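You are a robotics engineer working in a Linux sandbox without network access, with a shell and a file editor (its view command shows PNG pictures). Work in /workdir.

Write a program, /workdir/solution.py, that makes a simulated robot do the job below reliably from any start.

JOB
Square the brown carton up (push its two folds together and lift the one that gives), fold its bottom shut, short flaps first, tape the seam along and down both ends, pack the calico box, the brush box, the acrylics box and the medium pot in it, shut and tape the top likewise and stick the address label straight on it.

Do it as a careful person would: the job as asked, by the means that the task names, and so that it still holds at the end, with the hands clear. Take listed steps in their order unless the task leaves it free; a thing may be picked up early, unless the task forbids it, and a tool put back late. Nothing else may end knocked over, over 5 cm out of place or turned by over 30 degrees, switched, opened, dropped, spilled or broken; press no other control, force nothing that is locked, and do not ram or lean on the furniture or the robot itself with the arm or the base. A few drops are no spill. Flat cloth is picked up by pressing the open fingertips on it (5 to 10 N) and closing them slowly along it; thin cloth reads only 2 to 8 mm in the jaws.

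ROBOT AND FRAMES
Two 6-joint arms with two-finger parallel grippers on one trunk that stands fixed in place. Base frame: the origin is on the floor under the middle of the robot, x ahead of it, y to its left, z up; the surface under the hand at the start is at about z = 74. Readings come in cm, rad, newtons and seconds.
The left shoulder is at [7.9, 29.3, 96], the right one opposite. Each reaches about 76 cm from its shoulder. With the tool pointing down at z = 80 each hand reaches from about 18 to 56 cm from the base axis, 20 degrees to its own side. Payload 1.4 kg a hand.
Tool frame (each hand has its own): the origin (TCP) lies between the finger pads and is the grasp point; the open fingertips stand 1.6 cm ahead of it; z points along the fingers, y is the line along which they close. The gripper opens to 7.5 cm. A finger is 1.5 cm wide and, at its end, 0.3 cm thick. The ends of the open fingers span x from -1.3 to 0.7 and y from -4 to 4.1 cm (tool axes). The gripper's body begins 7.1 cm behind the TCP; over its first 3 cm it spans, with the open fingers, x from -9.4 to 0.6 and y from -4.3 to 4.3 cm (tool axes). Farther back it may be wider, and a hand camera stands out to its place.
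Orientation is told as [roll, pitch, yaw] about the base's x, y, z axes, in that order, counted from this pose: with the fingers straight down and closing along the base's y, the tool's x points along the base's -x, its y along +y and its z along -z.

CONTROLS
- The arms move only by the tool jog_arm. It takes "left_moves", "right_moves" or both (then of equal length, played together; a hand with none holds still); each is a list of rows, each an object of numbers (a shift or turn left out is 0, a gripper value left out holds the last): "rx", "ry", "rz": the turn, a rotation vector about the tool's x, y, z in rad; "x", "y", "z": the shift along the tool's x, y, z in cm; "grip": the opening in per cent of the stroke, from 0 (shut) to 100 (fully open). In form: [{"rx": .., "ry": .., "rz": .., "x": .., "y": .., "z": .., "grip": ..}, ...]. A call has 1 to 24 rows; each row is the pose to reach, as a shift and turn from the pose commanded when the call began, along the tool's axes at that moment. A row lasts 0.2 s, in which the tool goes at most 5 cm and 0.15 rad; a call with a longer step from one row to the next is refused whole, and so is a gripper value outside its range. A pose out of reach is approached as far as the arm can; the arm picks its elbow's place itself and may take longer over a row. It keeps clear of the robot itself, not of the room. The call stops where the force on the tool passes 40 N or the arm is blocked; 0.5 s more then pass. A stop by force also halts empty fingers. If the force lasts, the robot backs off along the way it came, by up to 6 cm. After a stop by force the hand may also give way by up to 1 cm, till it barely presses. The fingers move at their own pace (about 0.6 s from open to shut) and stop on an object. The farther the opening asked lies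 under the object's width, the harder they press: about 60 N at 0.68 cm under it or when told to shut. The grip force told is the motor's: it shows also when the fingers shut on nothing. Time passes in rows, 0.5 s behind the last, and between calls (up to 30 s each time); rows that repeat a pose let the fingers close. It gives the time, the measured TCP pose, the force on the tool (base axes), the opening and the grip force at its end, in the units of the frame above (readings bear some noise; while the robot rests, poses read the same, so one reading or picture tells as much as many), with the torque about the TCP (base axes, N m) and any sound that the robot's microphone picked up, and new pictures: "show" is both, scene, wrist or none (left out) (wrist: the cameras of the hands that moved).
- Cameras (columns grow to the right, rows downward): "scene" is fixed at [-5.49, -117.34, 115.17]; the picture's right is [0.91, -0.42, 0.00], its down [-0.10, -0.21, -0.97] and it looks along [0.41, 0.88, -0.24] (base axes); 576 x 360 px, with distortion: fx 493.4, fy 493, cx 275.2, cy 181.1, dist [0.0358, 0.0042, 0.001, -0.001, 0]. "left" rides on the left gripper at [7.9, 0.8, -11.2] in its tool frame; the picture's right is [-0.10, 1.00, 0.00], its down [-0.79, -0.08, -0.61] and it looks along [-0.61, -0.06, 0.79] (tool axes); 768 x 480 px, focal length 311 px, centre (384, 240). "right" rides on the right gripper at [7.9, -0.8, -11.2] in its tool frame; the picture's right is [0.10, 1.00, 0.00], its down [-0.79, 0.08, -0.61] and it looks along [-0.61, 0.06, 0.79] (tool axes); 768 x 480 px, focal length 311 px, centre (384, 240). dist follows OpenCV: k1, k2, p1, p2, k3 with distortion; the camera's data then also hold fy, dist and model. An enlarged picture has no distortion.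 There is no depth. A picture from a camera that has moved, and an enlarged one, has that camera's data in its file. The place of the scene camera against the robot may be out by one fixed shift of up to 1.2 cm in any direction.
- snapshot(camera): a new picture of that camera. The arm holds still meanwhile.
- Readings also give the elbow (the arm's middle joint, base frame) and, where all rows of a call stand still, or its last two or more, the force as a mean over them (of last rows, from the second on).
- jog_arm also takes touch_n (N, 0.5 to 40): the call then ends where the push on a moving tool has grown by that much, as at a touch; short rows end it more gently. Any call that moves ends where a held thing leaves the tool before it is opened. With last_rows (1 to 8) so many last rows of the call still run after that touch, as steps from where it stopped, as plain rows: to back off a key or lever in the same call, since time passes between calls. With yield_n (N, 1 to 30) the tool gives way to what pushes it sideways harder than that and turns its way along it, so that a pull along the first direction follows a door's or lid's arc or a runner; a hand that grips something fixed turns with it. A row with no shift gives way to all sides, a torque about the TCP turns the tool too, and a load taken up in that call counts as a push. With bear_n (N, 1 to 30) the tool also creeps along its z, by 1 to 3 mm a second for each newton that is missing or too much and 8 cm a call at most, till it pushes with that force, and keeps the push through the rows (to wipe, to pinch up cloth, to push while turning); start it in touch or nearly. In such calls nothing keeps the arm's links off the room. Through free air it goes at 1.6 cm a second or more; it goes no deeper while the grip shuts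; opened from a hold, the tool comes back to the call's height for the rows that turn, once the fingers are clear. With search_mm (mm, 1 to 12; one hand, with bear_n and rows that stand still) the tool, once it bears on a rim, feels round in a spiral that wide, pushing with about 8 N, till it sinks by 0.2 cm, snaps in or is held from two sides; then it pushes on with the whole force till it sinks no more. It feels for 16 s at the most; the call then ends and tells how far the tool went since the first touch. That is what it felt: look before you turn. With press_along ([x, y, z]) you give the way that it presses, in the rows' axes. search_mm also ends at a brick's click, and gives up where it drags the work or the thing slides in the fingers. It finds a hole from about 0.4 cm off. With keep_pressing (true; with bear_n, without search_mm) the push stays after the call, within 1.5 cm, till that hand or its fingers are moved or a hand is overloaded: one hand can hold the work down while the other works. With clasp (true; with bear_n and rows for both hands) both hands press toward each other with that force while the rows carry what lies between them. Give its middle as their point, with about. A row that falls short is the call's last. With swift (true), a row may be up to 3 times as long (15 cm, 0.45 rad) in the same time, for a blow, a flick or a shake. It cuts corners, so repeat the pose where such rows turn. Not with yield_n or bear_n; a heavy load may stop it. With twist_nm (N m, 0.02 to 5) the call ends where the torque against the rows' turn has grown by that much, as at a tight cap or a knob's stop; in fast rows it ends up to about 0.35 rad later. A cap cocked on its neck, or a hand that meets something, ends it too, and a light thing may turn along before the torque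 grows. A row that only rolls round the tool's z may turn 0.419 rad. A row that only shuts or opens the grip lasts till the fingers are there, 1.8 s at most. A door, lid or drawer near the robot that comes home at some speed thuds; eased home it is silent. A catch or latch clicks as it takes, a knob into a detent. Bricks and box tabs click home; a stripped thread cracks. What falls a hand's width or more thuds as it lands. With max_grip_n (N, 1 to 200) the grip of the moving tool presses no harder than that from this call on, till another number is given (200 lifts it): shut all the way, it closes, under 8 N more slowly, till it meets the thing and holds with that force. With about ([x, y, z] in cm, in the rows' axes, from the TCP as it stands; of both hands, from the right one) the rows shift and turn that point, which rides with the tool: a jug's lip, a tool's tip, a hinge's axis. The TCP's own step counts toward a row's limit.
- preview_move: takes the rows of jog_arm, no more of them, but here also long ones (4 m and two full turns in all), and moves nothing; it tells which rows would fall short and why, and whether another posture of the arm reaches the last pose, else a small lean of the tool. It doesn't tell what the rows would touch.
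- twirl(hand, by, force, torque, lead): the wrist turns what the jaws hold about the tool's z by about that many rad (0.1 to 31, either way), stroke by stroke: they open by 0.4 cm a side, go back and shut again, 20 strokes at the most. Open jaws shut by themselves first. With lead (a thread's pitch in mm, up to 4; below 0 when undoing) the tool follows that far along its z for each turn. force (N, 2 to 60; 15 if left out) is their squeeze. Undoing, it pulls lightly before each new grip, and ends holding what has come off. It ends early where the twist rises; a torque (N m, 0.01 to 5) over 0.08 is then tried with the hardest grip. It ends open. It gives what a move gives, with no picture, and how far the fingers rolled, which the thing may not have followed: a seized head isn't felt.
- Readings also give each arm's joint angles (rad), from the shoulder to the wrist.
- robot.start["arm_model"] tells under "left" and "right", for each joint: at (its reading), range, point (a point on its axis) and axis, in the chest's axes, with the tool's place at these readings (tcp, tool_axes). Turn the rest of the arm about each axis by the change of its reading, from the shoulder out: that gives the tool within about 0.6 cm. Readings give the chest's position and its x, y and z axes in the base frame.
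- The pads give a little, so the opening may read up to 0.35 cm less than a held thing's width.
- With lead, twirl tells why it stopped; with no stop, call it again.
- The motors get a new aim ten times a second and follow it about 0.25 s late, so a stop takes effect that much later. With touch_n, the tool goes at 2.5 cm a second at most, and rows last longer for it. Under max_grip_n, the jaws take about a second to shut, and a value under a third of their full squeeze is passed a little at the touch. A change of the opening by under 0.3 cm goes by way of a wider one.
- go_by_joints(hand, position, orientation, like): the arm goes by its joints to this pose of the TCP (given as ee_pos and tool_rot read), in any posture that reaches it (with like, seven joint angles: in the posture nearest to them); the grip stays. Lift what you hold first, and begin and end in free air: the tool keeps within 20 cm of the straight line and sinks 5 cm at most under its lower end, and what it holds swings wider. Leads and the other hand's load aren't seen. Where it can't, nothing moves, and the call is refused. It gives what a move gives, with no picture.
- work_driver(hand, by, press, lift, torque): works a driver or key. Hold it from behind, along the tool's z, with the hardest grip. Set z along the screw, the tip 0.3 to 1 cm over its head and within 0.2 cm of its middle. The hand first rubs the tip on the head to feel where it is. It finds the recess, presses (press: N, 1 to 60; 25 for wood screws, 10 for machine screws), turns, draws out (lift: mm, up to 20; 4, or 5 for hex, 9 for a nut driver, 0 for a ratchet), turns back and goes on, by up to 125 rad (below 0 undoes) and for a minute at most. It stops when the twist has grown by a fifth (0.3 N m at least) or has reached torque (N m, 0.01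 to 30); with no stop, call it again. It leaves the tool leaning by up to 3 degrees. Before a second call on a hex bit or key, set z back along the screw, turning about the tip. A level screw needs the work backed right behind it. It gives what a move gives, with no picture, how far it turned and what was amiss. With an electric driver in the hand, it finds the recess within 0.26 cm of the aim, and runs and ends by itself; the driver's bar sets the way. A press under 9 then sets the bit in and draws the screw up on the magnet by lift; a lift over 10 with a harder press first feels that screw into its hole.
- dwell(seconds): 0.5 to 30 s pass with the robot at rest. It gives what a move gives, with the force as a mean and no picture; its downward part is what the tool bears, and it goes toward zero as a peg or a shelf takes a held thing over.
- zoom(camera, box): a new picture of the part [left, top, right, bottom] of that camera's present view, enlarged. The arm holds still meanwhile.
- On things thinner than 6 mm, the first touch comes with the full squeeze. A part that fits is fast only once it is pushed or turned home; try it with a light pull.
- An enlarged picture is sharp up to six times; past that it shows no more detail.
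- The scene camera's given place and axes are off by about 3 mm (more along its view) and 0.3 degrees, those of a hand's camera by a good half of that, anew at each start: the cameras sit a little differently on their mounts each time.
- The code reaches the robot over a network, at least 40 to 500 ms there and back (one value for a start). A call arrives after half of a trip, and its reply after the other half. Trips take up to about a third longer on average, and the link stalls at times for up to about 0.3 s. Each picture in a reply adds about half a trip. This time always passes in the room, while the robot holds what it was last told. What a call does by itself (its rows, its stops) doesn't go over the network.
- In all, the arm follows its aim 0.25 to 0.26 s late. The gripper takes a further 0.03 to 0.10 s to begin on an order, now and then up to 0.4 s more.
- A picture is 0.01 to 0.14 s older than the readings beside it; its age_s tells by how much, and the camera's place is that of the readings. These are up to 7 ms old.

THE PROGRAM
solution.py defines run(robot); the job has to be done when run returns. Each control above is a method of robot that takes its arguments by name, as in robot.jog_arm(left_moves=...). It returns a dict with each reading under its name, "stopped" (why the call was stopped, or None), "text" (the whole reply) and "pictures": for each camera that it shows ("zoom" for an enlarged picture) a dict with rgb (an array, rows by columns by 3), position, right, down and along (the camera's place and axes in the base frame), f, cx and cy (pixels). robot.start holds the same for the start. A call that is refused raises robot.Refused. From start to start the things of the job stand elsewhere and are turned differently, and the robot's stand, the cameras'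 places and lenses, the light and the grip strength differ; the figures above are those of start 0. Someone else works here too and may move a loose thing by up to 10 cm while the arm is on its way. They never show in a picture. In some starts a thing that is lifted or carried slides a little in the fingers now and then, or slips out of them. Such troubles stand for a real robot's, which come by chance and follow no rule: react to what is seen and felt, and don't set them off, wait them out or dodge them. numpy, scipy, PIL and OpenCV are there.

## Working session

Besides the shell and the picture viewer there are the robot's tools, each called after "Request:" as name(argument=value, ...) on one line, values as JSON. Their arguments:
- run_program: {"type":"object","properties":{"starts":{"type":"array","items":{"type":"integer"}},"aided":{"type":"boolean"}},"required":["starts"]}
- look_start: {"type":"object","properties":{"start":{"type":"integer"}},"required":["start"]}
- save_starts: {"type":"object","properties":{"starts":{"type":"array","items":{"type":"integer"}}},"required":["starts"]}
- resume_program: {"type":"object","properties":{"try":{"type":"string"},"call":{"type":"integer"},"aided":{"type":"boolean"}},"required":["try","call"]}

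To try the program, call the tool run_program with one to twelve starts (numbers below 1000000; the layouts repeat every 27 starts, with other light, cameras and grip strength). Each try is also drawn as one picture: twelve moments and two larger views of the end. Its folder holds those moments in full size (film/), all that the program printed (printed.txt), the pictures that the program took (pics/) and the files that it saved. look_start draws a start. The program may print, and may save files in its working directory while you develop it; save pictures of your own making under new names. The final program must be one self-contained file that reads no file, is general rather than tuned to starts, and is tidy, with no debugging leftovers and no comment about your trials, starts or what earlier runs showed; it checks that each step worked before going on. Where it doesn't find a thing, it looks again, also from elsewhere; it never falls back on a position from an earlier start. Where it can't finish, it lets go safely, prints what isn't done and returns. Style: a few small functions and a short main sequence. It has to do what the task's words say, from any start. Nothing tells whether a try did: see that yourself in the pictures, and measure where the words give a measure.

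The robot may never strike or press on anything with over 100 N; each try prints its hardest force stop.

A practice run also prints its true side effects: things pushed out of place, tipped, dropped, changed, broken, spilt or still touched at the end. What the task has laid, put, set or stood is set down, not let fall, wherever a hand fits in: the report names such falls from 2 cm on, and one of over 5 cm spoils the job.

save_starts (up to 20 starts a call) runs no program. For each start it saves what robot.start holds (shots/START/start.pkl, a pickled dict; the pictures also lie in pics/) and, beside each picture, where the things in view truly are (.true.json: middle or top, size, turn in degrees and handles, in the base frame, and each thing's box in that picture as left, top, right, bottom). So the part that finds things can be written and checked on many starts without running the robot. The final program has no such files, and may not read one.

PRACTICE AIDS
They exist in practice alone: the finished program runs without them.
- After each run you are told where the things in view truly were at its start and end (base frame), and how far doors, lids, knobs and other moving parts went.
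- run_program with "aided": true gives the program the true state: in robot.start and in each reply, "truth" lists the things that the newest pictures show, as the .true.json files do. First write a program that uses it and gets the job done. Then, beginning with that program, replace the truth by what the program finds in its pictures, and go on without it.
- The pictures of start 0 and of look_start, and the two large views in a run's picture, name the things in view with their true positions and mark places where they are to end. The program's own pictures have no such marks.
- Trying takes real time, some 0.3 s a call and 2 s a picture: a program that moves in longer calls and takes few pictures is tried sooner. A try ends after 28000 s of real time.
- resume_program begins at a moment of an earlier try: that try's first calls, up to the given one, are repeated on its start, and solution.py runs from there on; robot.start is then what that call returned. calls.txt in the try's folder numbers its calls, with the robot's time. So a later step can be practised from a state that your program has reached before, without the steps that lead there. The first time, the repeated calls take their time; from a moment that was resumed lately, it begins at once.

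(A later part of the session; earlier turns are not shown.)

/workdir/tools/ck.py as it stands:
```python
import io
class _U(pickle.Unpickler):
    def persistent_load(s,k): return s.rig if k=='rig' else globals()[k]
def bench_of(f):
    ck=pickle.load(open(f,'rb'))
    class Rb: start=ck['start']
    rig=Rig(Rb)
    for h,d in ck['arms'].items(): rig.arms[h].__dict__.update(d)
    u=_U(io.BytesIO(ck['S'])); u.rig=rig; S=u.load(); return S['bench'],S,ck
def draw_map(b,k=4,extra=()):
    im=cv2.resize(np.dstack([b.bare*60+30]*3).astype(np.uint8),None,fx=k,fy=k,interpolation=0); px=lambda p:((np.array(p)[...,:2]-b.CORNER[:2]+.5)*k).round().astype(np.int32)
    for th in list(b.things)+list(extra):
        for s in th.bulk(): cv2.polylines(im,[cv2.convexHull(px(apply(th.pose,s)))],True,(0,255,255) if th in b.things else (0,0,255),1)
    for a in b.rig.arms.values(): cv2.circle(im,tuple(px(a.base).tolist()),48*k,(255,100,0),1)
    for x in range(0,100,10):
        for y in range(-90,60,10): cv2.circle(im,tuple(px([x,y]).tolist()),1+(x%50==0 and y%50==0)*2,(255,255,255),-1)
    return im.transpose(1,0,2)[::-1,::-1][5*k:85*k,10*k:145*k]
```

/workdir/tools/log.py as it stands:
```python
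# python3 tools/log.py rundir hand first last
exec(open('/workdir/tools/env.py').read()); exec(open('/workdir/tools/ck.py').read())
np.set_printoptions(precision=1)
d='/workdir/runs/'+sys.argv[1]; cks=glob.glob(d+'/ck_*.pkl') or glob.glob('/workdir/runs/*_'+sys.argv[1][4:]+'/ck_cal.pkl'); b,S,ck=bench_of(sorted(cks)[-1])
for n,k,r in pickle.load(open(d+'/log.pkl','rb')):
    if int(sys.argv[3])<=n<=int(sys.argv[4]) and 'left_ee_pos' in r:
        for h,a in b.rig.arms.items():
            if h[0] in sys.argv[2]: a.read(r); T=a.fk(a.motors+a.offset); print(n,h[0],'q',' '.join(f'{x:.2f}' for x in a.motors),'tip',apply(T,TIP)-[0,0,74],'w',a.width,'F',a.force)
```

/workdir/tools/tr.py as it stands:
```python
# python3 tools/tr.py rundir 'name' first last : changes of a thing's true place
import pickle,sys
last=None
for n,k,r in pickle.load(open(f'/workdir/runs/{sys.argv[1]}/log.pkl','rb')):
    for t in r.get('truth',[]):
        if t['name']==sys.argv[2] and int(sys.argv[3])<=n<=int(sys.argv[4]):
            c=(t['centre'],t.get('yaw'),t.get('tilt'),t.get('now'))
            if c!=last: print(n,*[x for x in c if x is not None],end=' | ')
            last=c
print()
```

Request:
run_program(starts=[1,10], aided=true)

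```text
start 1: the program ran to its end; ended at 429 s after 152 calls; force stops 0; side effects: kit carton right is still touched; kit carton left is still touched; picture: runs/083_start1/film.png
truly, at the start (base frame, cm): brown carton middle [52.3, -15.9, 74.2], turned -78.0 degrees; calico box middle [35.0, -1.7, 75.8], turned 29.0 degrees; brown carton inside top [48.1, -16.8, 81.8], turned -78.0 degrees; brush box middle [35.4, 5.4, 75.0], turned 13.0 degrees; acrylics box middle [26.8, 19.9, 75.7], turned -138.0 degrees; medium pot middle [38.7, 26.0, 75.9], turned -125.0 degrees; address label middle [45.8, 15.9, 81.5], turned -57.0 degrees; brown carton left bottom flap middle [43.5, -14.2, 74.8], turned to 0.0 degrees (shut 90.0, open 0.0); brown carton front bottom flap middle [43.8, -17.7, 74.2], turned to 0.0 degrees (shut 90.0, open 0.0); brown carton left wall middle [51.5, -12.5, 74.8], turned to 2.0 degrees (shut 90.0, open 0.0); brown carton back bottom flap middle [47.0, -32.4, 75.1], turned to 0.0 degrees (shut 90.0, open 0.0); label feeder middle [49.0, 17.9, 77.7], turned -57.0 degrees; brown carton left top flap middle [59.6, -10.8, 74.8], turned to 0.0 degrees (shut 90.0, open 0.0); brown carton right bottom flap middle [48.1, -35.7, 74.4], turned to -0.0 degrees (shut 90.0, open 0.0); brown carton front top flap middle [60.7, -14.1, 74.2], turned to 0.0 degrees (shut 90.0, open 0.0); brown carton back wall middle [55.4, -30.6, 75.1], turned to 178.0 degrees (shut 90.0, open 0.0)
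truly, at the end (base frame, cm): brown carton middle [43.6, -14.3, 86.7], turned -35.0 degrees; calico box middle [29.5, 11.9, 75.8], turned 29.0 degrees; brown carton inside top [47.9, -8.0, 90.9], turned -35.0 degrees; brush box middle [35.4, 5.4, 75.0], turned 13.0 degrees; acrylics box middle [26.8, 19.9, 75.7], turned -138.0 degrees; medium pot middle [38.7, 26.0, 75.9], turned -125.0 degrees; address label middle [45.8, 15.9, 81.5], turned -57.0 degrees; brown carton left wall middle [38.8, -1.6, 86.4], turned to 90.1 degrees (shut 90.0, open 0.0); brown carton right wall middle [57.1, -14.4, 87.0], turned to 90.1 degrees (shut 90.0, open 0.0); brown carton left bottom flap middle [41.8, -3.7, 91.4], turned to 82.1 degrees (shut 90.0, open 0.0); brown carton right bottom flap middle [53.9, -12.2, 91.8], turned to 83.1 degrees (shut 90.0, open 0.0); brown carton left top flap middle [38.9, -1.7, 78.1], turned to 0.0 degrees (shut 90.0, open 0.0); brown carton right top flap middle [57.3, -14.5, 78.7], turned to -0.0 degrees (shut 90.0, open 0.0); brown carton back wall middle [52.3, -1.7, 86.7], turned to 89.9 degrees (shut 90.0, open 0.0); brown carton front bottom flap middle [44.2, -13.0, 95.0], turned to 22.4 degrees (shut 90.0, open 0.0); brown carton front top flap middle [43.7, -14.5, 78.1], turned to -1.3 degrees (shut 90.0, open 0.0)
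truly, parts that move: brown carton left bottom flap turns from 90 (shut) to 0 (open) degrees: 0 at the start, 0 to 101.4 on the way, 82.1 at the end; brown carton front bottom flap turns from 90 (shut) to 0 (open) degrees: 0 at the start, -3.9 to 60.3 on the way, 22.4 at the end; brown carton left wall turns from 90 (shut) to 0 (open) degrees: 2 at the start, 2 to 135 on the way, 90.1 at the end; brown carton back bottom flap turns from 90 (shut) to 0 (open) degrees: 0 at the start, -1.5 to 1.6 on the way, -1.2 at the end; brown carton left top flap turns from 90 (shut) to 0 (open) degrees: 0 at the start, 0 to 0 on the way, 0 at the end; brown carton right bottom flap turns from 90 (shut) to 0 (open) degrees: -0 at the start, -0.6 to 97.8 on the way, 83.1 at the end; brown carton front top flap turns from 90 (shut) to 0 (open) degrees: 0 at the start, -1.8 to 1.6 on the way, -1.3 at the end; brown carton back wall turns from 90 (shut) to 0 (open) degrees: 178 at the start, 45 to 178 on the way, 89.9 at the end

start 10: the program ran to its end; ended at 558 s after 175 calls; force stops 0; side effects: none; picture: runs/083_start10/film.png
truly, at the start (base frame, cm): brown carton middle [49.7, -22.2, 74.2], turned -78.0 degrees; calico box middle [43.6, -5.1, 75.8], turned 3.0 degrees; brown carton inside top [45.6, -23.0, 81.8], turned -78.0 degrees; brush box middle [44.4, 0.4, 75.0], turned 13.0 degrees; acrylics box middle [33.1, 7.5, 75.7], turned 5.0 degrees; medium pot middle [53.3, 13.7, 75.9], turned 61.0 degrees; address label middle [60.4, 4.8, 81.5], turned -70.0 degrees; brown carton left bottom flap middle [41.0, -20.4, 74.8], turned to 0.0 degrees (shut 90.0, open 0.0); brown carton front bottom flap middle [41.3, -23.9, 74.2], turned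 to 0.0 degrees (shut 90.0, open 0.0); brown carton left wall middle [49.0, -18.7, 74.8], turned to 2.0 degrees (shut 90.0, open 0.0); brown carton back bottom flap middle [44.3, -38.6, 75.1], turned to 0.0 degrees (shut 90.0, open 0.0); brown carton right bottom flap middle [45.4, -42.0, 74.4], turned to -0.0 degrees (shut 90.0, open 0.0); brown carton left top flap middle [57.1, -17.1, 74.8], turned to 0.0 degrees (shut 90.0, open 0.0); brown carton back wall middle [52.7, -36.9, 75.1], turned to 178.0 degrees (shut 90.0, open 0.0); brown carton front top flap middle [58.2, -20.4, 74.2], turned to 0.0 degrees (shut 90.0, open 0.0); label feeder middle [64.0, 6.1, 77.7], turned -70.0 degrees
truly, at the end (base frame, cm): brown carton middle [47.6, -11.9, 89.5], turned -47.0 degrees; calico box middle [37.1, 15.8, 75.8], turned 3.0 degrees; brush box middle [37.7, 23.1, 75.0], turned 14.0 degrees; acrylics box middle [33.1, 7.5, 75.7], turned 5.0 degrees; medium pot middle [52.7, 17.6, 75.9], turned 58.0 degrees; used round brush middle [24.1, 46.7, 84.1], turned -45.0 degrees; used flat brush middle [25.1, 47.0, 84.6], turned -45.0 degrees; used filbert brush middle [25.2, 48.2, 83.6], turned -45.0 degrees; brown carton front top flap middle [41.3, -17.7, 89.4], turned to 1.5 degrees (shut 90.0, open 0.0); brown brush pot middle [23.3, 48.8, 80.2], turned -45.0 degrees; brown carton left top flap middle [34.3, -9.6, 81.8], turned to -0.2 degrees (shut 90.0, open 0.0); brown carton left wall middle [40.4, -4.0, 81.8], turned to 86.3 degrees (shut 90.0, open 0.0); brown carton right top flap middle [49.4, -25.9, 81.9], turned to 1.4 degrees (shut 90.0, open 0.0); brown carton back top flap middle [41.9, -18.4, 74.3], turned to 1.3 degrees (shut 90.0, open 0.0); brown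 carton front bottom flap middle [54.0, -6.0, 89.6], turned to -0.9 degrees (shut 90.0, open 0.0)
truly, parts that move: brown carton left bottom flap turns from 90 (shut) to 0 (open) degrees: 0 at the start, 0 to 96.7 on the way, 55.1 at the end; brown carton front bottom flap turns from 90 (shut) to 0 (open) degrees: 0 at the start, -8.7 to 2 on the way, -0.9 at the end; brown carton left wall turns from 90 (shut) to 0 (open) degrees: 2 at the start, 2 to 135 on the way, 86.3 at the end; brown carton back bottom flap turns from 90 (shut) to 0 (open) degrees: 0 at the start, -1.5 to 0 on the way, -1.5 at the end; brown carton right bottom flap turns from 90 (shut) to 0 (open) degrees: -0 at the start, -0.8 to 21.4 on the way, 1.6 at the end; brown carton left top flap turns from 90 (shut) to 0 (open) degrees: 0 at the start, -0.3 to 0 on the way, -0.2 at the end; brown carton back wall turns from 90 (shut) to 0 (open) degrees: 178 at the start, 45 to 178 on the way, 93.7 at the end; brown carton front top flap turns from 90 (shut) to 0 (open) degrees: 0 at the start, -1.3 to 4.8 on the way, 1.5 at the end
```

```bash
cd /workdir && ./show 3 500 '*mishap*' | grep -v heard | cut -c1-170
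```

```text
08:33:07
## runs/083_start1
== checkpoint cal at call 21, 32 s, real 41
[24] find calico  s0.95 35.2,-1.6,28.5  err .2,.1,-.5 
[26] find calico  s0.95 34.6,-1.8,28.1  err -.4,-.1,-.9 
[37] find calico  s0.94 29.6,11.7,29.0  err .1,-.2,.0 
== checkpoint room at call 37, 78 s, real 68
[39] find carton  s0.95 53.8,-23.2,-78.1,3.0  err -.1,.0,-.4,1.0 
[45] find carton  s0.95 47.7,-22.0,-80.2,2.6  err 0,.1,.2,.6 
[49] 45 l d-.2,-.9,.1 F6,1,-13 r d-.8,.4,1.1 F-8,1,-7 | C-3.1,.3 y1 W51
[53] find carton  s0.94 47.9,-20.9,-79.0,36.1  err .1,-.4,.4,1.1 
[58] over l d.1,.3,.4 F-0,-0,-9 r d.8,.0,.2 F-1,0,-0 | C-11.8,0.9 y-2 W135
[65] find carton  s0.93 47.2,-14.8,-81.9,90.6  err -.2,-.6,-.4,.3 
== checkpoint square at call 65, 177 s, real 142
[69] clasp l d-.5,.2,.0 F6,0,0 r d.2,.3,.4 F-6,1,-1 | C-.4,.2 y0 W89
[70] down l d.7,-.9,.9 F5,1,-1 r d-.5,.4,-.8 F-4,-1,2 | C.9,1.3 y4 t3  W87
[74] find carton  s0.89 46.6,-15.2,-42.9,89.9  err .2,-.1,-.2,-.4 
[78] clasp l d-.1,.3,.3 F8,0,-1 r d1.1,-.3,-.5 F-8,0,-1 | C.2,0 y-1 t1  W90
[80] down l d-.7,-.8,-.2 F10,-0,-1 r d.9,.7,.6 F-6,-1,0 | C-.5,.1 y3 W86 F -0 ? 0 1
[84] find carton  s0.83 42.0,-14.7,-51.1,84.1 1,0,1,-0 err .4,-.1,-.5,.2 84 F 1 1 0 -0
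[88] clasp l d-.4,.2,-.3 F6,0,0 r d.2,-.1,-.3 F-6,-0,0 | C-.2,-.3 y0 W84 F 1 1 0 -0
[89] down l d.4,.1,.1 F4,0,1 r d-1.5,.1,-.2 F-3,-1,1 | C.6,.6 y5 t88  W77 F 1 ? 0 -0
[93] find carton  s0.79 42.2,-11.1,-54.7,76.6 0,-1,0,-1 err .8,-.1,.2,.8 76 F -1 1 0 -0
[97] clasp l d-.5,.5,-.1 F7,0,-0 r d.1,.0,-.1 F-6,-1,0 | C-.5,-.6 y-0 W76 F -1 ? 0 -0
[98] down l d.9,.0,.8 F4,0,1 r d-1.1,-.3,-.1 F-3,1,0 | C1.0,.1 y4 t85  W76 F -1 1 0 -0
   [99] !! stopped in row 7 (right hand): blocked
Mishap: stopped in row 7 (right hand): the arm was blocked; the commanded pose is now the measured one.
   at [99] close_carton>stand_carton>set_on_stand>move
[107] find carton  s0.85 46.8,-15.9,-36.7,76.1 5,1,0,2 err .1,-.6,.3,-.2 76 F -0 1 0 -0
== checkpoint stand1 at call 107, 294 s, real 222
[110] find tape g  s0.88 59.3,-55.2,15.2  err -.4,-.8,-.8 
[113] find tape g  s0.86 59.0,-55.2,14.7  err -.7,-.8,-1.3 
[125] find tape g  s0.89 57.0,-47.8,43.8  err .1,-.5,.8 
[129] short l d-.3,.8,.6 F7,-2,-11 r d3.9,-.6,.0 F-8,0,-3 | C-1.2,1.5 y-1 W92 F 28 -2 86 -4
[130] far l d-.3,.3,.5 F5,-1,-9 r d2.7,1.2,1.5 F-2,-0,-7 | C-1.2,1.2 y-0 W92 F 97 -1 88 -3
[131] shut l d-.1,.2,.3 F3,-0,-6 | C-1.0,.5 y3 W91 F 95 -1 95 -1
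[132] roll l d.0,0,.6 F-4,2,-0 | C-.6,1.6 y-1 W92 F 95 -1 101 60
[133] off l d0,.4,-.3 F-1,0,1 r d.4,.5,.4 F0,0,-6 | C-2.6,2.0 y-8 W90 F 98 -1 82 21
[134] free | C-2.5,2.1 y-8 W90 F 83 -1 82 21
[136] find carton  s0.93 46.4,-13.4,-43.8,90.1 84,-1,83,24 err .4,-.5,-.3,.0 90 F 83 -1 82 21
[138] first r d.0,-.6,-3.1 F-1,-1,-1 | C-1.5,5.0 y12 W90 F 83 -1 82 22
[140] find carton  s0.77 49.0,-9.4,-30.0,89.5 83,-1,83,92 err .2,-.5,1.5,-.6 90 F 83 -1 82 22
   tip 4.4,-9.2,-2.6
Mishap: the flaps are not held shut.
   at [140] close_carton>fold_long_flaps>held_shut
[147] find carton  s0.67 49.3,-8.9,-30.0,89.7 90,-1,93,94 err .5,-.7,.3,-.4 90 F 83 -1 82 22
[151] clasp l d-1.9,.0,-1.6 F9,0,-0 r d.7,.2,3.3 F-6,1,-1 | C-1.6,.1 y-5 W90 F 83 ? 82 22
Mishap: the carton is not clasped.
   at [151] close_carton>stand_carton>set_on_stand
EXC Abort() experiment:1871 > steps:1869 > persevere:1669 > note_mishap:1799
end 152 calls 429 s real 321 cpu 59
## runs/083_start10
== checkpoint cal at call 21, 40 s, real 42
[23] find calico  s0.92 42.9,-5.1,2.0  err -.7,0,-1.0 
[25] find calico  s0.94 43.4,-5.4,1.7  err -.2,-.3,-1.3 
[34] find calico  s0.93 37.0,15.6,2.7  err -.1,-.2,-.3 
[36] find brush   s0.84 44.6,-0.4,12.3  err .2,-.8,-.7 
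[38] find brush   s0.89 44.4,0.1,11.7  err .0,-.3,-1.3 
[49] find brush   s0.89 38.1,22.7,13.3  err .4,-.4,-.7 
== checkpoint room at call 49, 120 s, real 90
[51] find carton  s0.94 50.7,-29.7,-78.2,1.1  err -.6,-.2,0,-.9 
[58] find carton  s0.95 48.0,-21.7,-73.9,1.2  err -.3,.2,.0,-.8 
[62] 45 l d-.3,-.5,.0 F6,1,-12 r d-1.1,-.1,.9 F-8,1,-7 | C-3.1,.3 y-0 W51
[66] find carton  s0.94 47.9,-20.3,-73.8,33.2   
[71] over l d.1,.0,.2 F-0,-0,-9 r d.7,.1,.2 F-1,1,-1 | C-11.6,1.1 y-2 W135
[78] find carton  s0.91 46.5,-14.1,-76.7,91.1   
== checkpoint square at call 78, 229 s, real 169
[82] clasp l d-.4,1.0,.5 F8,1,-1 r d-.1,.6,.3 F-6,-2,0 | C-.3,.6 y-0 W92
[84] down l d-.3,.2,-.3 F8,-1,0 r d0,.4,.1 F-6,-0,1 | C-.1,-.1 y-1 W93 F -0 0 0 ?
[88] find carton  s0.84 45.9,-14.7,-42.7,93.1 1,-0,1,0 err .4,.3,.1,.4 93 F -0 0 0 0
== checkpoint stand1 at call 88, 266 s, real 191
[90] find tape g  s0.87 70.4,-61.2,31.0  err -.5,-.3,.0 
[94] find tape g  s0.88 68.9,-58.3,-9.6  err -.9,-.2,-.6 
[97] find tape g  s0.86 67.7,-58.3,-9.8  err -2.1,-.2,-.8 
[109] find tape g  s0.83 57.5,-48.6,42.9  err -.8,.2,-.1 
[112] short l d-.2,.2,1.1 F6,-0,-9 r d2.5,-.2,-1.0 F-4,-0,-1 | C-2.6,-.4 y-2 W92 F 21 0 82 0
[113] far l d.2,-.1,1.1 F4,0,-8 r d3.8,-.3,.4 F-3,1,-5 | C-2.3,-.3 y-1 W92 F 18 0 83 -0
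[114] shut l d.4,-.7,1.1 F3,1,-6 | C-3.9,-.4 y15 W89 F 13 0 86 -2
[115] roll l d1.1,-2.7,6.6 F-3,6,-9 | C-.8,-3.9 y9 t130  W92 F 14 0 97 2
[116] off l d.3,-2.2,2.0 F0,3,-2 r d-.2,1.0,-1.5 F1,-1,1 | C-7.4,-6.5 y10 t139  W88 F 1 0 81 -9
[117] free | C-5.6,-6.6 y8 t133  W87 F 8 0 83 -5
[120] find carton FAILED s0.11 45.9,-14.7,-42.7,93.1 85,0,85,33  90 F ? ? 55 -1
[123] find carton  s0.51 42.7,4.7,-23.2,88.6 85,0,85,43 err -1.2,-5.3,-1.7,-1.3 90 F ? ? 55 -1
   [125] !! right hand out of reach: row 4 (row 4: the arm can't take that pose from this posture; short by 1.0 cm and 0.035 rad)
[130] clasp l d-.3,.4,-.3 F6,-0,1 r d.1,-.6,.2 F-6,1,-0 | C-.4,5.3 y1 t176  W89 F -1 ? 55 ?
[131] down l d-.1,-1.1,.3 F6,1,-0 r d.2,-.4,.0 F-5,1,0 | C-1.5,6.3 y14 t179  W93 F ? ? 55 -1
[135] find carton  s0.66 46.7,-12.9,-26.8,88.9 82,-2,81,30  91 F ? ? ? -1
[139] clasp l d-.4,.4,-.5 F6,0,1 r d.3,0,-.6 F-6,-1,1 | C0,4.1 y-1 t180  W90 F 2 ? 55 -1
[140] down l d-.2,.8,-.3 F5,-1,1 r d.1,-.8,-1.0 F-5,1,1 | C.3,3.6 y-6 t180  
[144] find carton  s0.64 45.5,-15.7,-45.6,87.7 82,-1,76,28  90 F ? ? ? -1
[146] first r d-.3,-.4,-2.4 F0,-1,-3 | C-.4,4.0 y-2 t179  W89 F 2 ? ? -1
[148] find carton FAILED s0.18 45.5,-15.7,-45.6,87.7 90,-1,90,90 err -2.5,-3.1,1.5,-.9 89 F 2 ? ? -1
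[150] find carton FAILED s0.22 45.5,-15.7,-45.6,87.7 90,-1,90,90 err -2.5,-3.1,1.7,-.7 88 F 2 ? ? -1
[152] find carton FAILED s0.36 45.5,-15.7,-45.6,87.7 90,-1,90,90 err -2.4,-3.1,1.5,-.5 88 F 2 ? ? -1
Mishap: the carton is not to be found.
   at [152] close_carton>fold_long_flaps>held_shut>locate
[160] find carton FAILED s0.40 45.5,-15.7,-45.6,87.7 90,-1,90,90 err -2.5,-3.5,1.7,1.4 86 F ? ? 55 -1
[163] find carton FAILED s0.34 45.5,-15.7,-45.6,87.7 90,-1,90,90  86 F ? ? ? ?
Mishap: the carton is not to be found.
   at [163] locate
[171] find carton FAILED s0.46 45.5,-15.7,-45.6,87.7 90,-1,90,90 err -2.5,-3.5,1.7,1.4 86 F ? ? 55 -1
[174] find carton FAILED s0.31 45.5,-15.7,-45.6,87.7 90,-1,90,90  86 F ? ? ? ?
Mishap: the carton is not to be found.
   at [174] locate
EXC Abort() experiment:1871 > steps:1869 > persevere:1669 > note_mishap:1799
end 175 calls 548 s real 422 cpu 83
```

View /workdir/tmp/a.png

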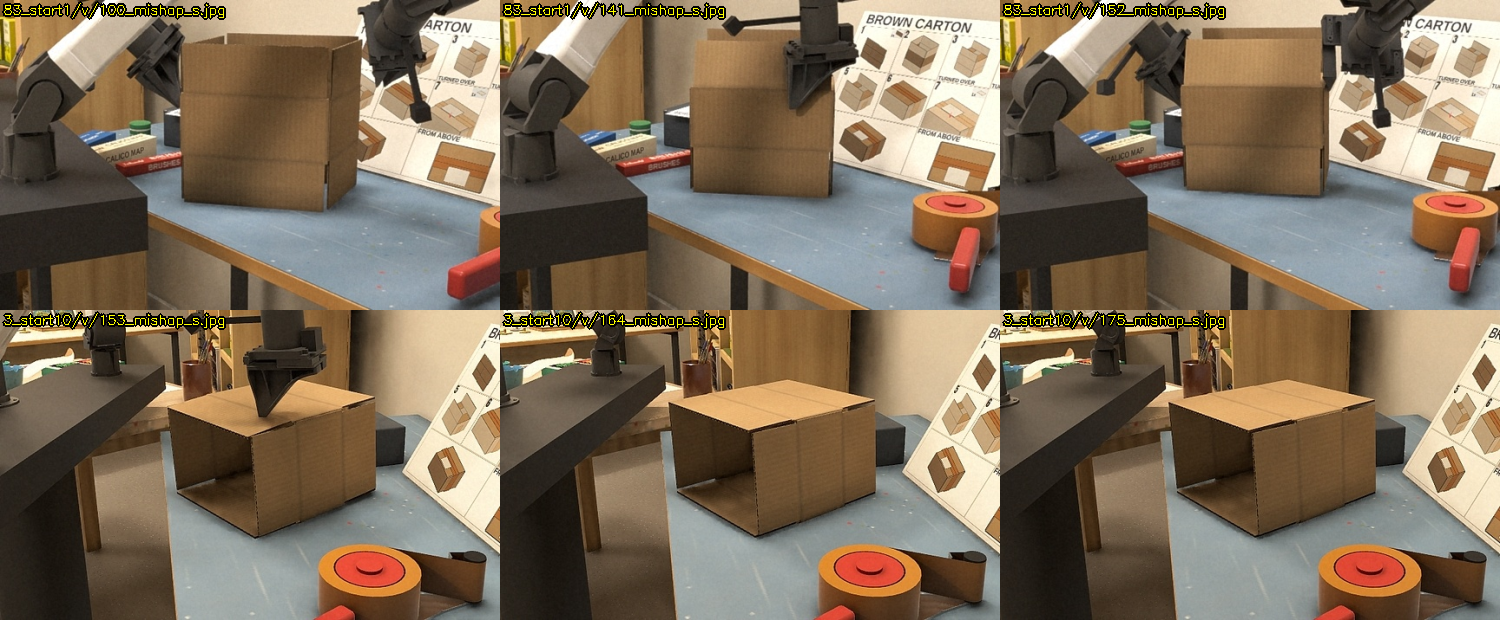

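```bash
cd /workdir && python3 tools/tr.py 083_start1 'brown carton' 76 86; python3 tools/log.py 083_start1 lr 78 83 | cut -c1-200; cat tools/at.py | head -30; python3 tools/at.py runs/083_start1 runs/083_start1/ck_square.pkl 80 81 82
```

```text
76 [46.4, -15.1, 74.2] -43.0 0 | 78 [46.8, -15.4, 74.4] -44.0 1 | 79 [40.5, -20.3, 89.8] -40.0 92 | 80 [40.2, -20.2, 86.4] -39.0 90 | 81 [40.2, -20.3, 86.4] -39.0 90 | 82 [35.2, -18.9, 86.4] -51.0 90 | 
78 l q 1.09 0.72 2.14 -0.79 2.24 -0.54 tip [38.6 -7.2  8.2] w 5.5 F [-7.1  6.5  2.1]
78 r q -0.16 1.31 0.61 1.18 0.51 -1.12 tip [ 58.8 -24.9   6.4] w 7.39 F [ 2.1 -5.3  0.1]
79 l q 0.63 0.38 2.28 -0.59 1.08 0.70 tip [36.7 -7.  15.2] w 5.5 F [-6.   5.4  0.4]
79 r q -0.14 1.15 0.57 1.32 0.51 -1.10 tip [ 58.6 -23.5  15.8] w 7.39 F [ 4.8 -4.5 -1.2]
80 l q 0.63 0.51 2.30 -0.78 1.05 0.72 tip [36.6 -7.4 12.3] w 5.5 F [-6.2  5.1  3.8]
80 r q -0.14 1.23 0.54 1.31 0.51 -1.15 tip [ 58.7 -23.7  12.2] w 7.42 F [ 8.5 -5.9  2.4]
81 l q 0.62 0.45 2.43 -0.87 1.07 0.72 tip [35.1 -5.4 12.5] w 5.5 F [ 1.  -1.8 -1.4]
81 r q -0.15 1.26 0.52 1.32 0.51 -1.15 tip [ 58.7 -24.3  11.3] w 0.9 F [ 2.4 -1.5 -0.4]
82 l q -0.19 -0.41 1.92 0.98 1.50 0.11 tip [33.6 34.  31.8] w 5.5 F [-0.6 -0.3 -1.7]
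82 r q -0.14 0.21 1.37 1.45 0.90 0.87 tip [ 39.  -21.1  34. ] w 6.66 F [ 1.4 -1.6  1.4]
83 l q -0.30 -0.53 1.85 1.26 1.56 0.03 tip [26.1 36.5 33.7] w 5.5 F [-0.8 -0.6 -1.7]
83 r q -0.14 0.06 1.50 1.46 0.95 1.18 tip [ 36.2 -20.9  34.9] w 7.46 F [ 0.8 -1.5 -0.3]
# python3 tools/at.py rundir ck call... : clearances at logged calls
exec(open('/workdir/tools/env.py').read())
for f in('ck','body','clash'): exec(open(f'/workdir/tools/{f}.py').read())
d=sys.argv[1]; b,S,ck=bench_of(sys.argv[2]); L={n:r for n,k,r in pickle.load(open(d+'/log.pkl','rb'))}
E={}
for th in b.things:
    for i,s in enumerate(th.shape(th.values) if th.name=='carton' else [apply(th.pose,np.r_[s,s*[1,1,0]]) for s in th.bulk()]): E[th.name[:5]+str(i)]=(Cvx(s),np.eye(4))
for n in map(int,sys.argv[3:]):
    r=L[n]; B={}
    for h,a in b.rig.arms.items():
        a.read(r); q=a.motors+a.offset; B[h]=arm_bodies(a,q,a.width); T=a.fk(q)
        own=nearest({k:v for k,v in B[h].items() if k in('cam','stalk','body','finA','finB','tipA','tipB')},{k:v for k,v in B[h].items() if k in('upper','fore','elbow')})
        f=lambda t:f'{t[0]:.1f} {t[1]}-{t[2]}'
        print(n,h,'q',q,'p',T[:3,3],'z',T[:3,2],'x',T[:3,0],'| env',f(nearest(B[h],E)),'trunk',f(nearest(B[h],TRUNK,('upper',))),'own',f(own))
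    print('   LR',f(nearest(B['left'],B['right'])))
80 left q [ 0.64  0.52  2.3  -0.83  1.08  0.68] p [35.75 -6.09 86.68] z [ 0.37 -0.86 -0.36] x [-0.8  -0.1  -0.59] | env -0.1 tipB-carto4 trunk 7.9 cam-beam own 7.5 body-fore
80 right q [-0.15  1.24  0.53  1.21  0.52 -1.18] p [ 58.29 -25.14  86.73] z [ 0.21  0.85 -0.49] x [-0.31 -0.42 -0.85] | env -0.2 tipA-carto5 trunk 4.2 elbow-beam own 4.1 finA-fore
   LR 9.5 finB-upper
81 left q [ 0.63  0.46  2.43 -0.91  1.1   0.69] p [34.19 -4.06 86.87] z [ 0.4  -0.85 -0.35] x [-0.79 -0.13 -0.6 ] | env -0.2 tipB-carto4 trunk 7.3 stalk-beam own 7.1 body-fore
81 right q [-0.16  1.27  0.51  1.22  0.53 -1.18] p [ 58.23 -25.73  85.88] z [ 0.21  0.84 -0.5 ] x [-0.33 -0.42 -0.85] | env -0.1 tipB-carto2 trunk 4.2 elbow-beam own 5.1 body-fore
   LR 10.3 finB-upper
82 left q [-0.18 -0.4   1.92  0.93  1.53  0.08] p [ 32.37  33.77 106.84] z [ 0.63  0.08 -0.77] x [-0.74 -0.22 -0.63] | env 20.0 upper-acryl0 trunk 4.3 cam-beam own 4.4 stalk-fore
82 right q [-0.15  0.22  1.36  1.34  0.91  0.83] p [ 38.36 -21.81 109.33] z [ 0.26  0.58 -0.77] x [-0.66  0.69  0.29] | env 5.0 finB-carto4 trunk 4.4 stalk-trunk own 4.7 stalk-upper
   LR 25.7 upper-upper
```

```bash
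cd /workdir && grep -h 'find carton' runs/07[5-9]*/out.txt runs/08[0-2]*/out.txt | awk '{print $4, $5}' | grep -o 's0\.[0-9]*' | sort | uniq -c | tr '\n' ' '; grep -B1 -h '   tip' runs/08[0-2]*/out.txt | cut -c1-140; cat tools/sub.py
```

```text
      1 s0.72       1 s0.76       2 s0.78       1 s0.79       2 s0.80       1 s0.81       2 s0.82       2 s0.83       1 s0.85       1 s0.86       2 s0.87       1 s0.88       3 s0.91       6 s0.92       3 s0.93       9 s0.94      13 s0.95       2 s0.96       1 s0.97 [123] find carton  s0.91 48.6,-10.8,-30.4,89.9 83,-1,87,93 err .3,-.9,.5,1.0 89 F 83 0 86 31
   tip 5.0,-7.7,-.5
--
[145] find carton  s0.87 45.9,-16.3,-42.5,89.6 91,-1,91,93 err .2,-.8,.2,1.2 88 F 90 0 90 90
   tip 4.7,-.5,-.2
--
[160] find carton  s0.83 46.7,-15.3,-38.5,89.2 91,0,91,95 err -.1,-.5,.1,1.2 88 F 90 0 90 90
   tip 5.1,-2.4,-.1
--
[171] find carton  s0.72 46.5,-15.3,-37.7,86.5 92,91,93,91 err -.1,-.2,.4,-.9 87 F 90 89 90 90
   tip .9,-1.8,.4
def sub(p,*pairs):
    p='/workdir/'+p; s=open(p).read()
    for a,b in zip(pairs[::2],pairs[1::2]):
        if isinstance(a,tuple): i=s.index(a[0]); j=s.index(a[1],i) if a[1] else len(s); s=s[:i]+b+s[j:]; continue
        assert s.count(a)==1,(p,a,s.count(a)); s=s.replace(a,b)
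    open(p,'w').write(s)
```

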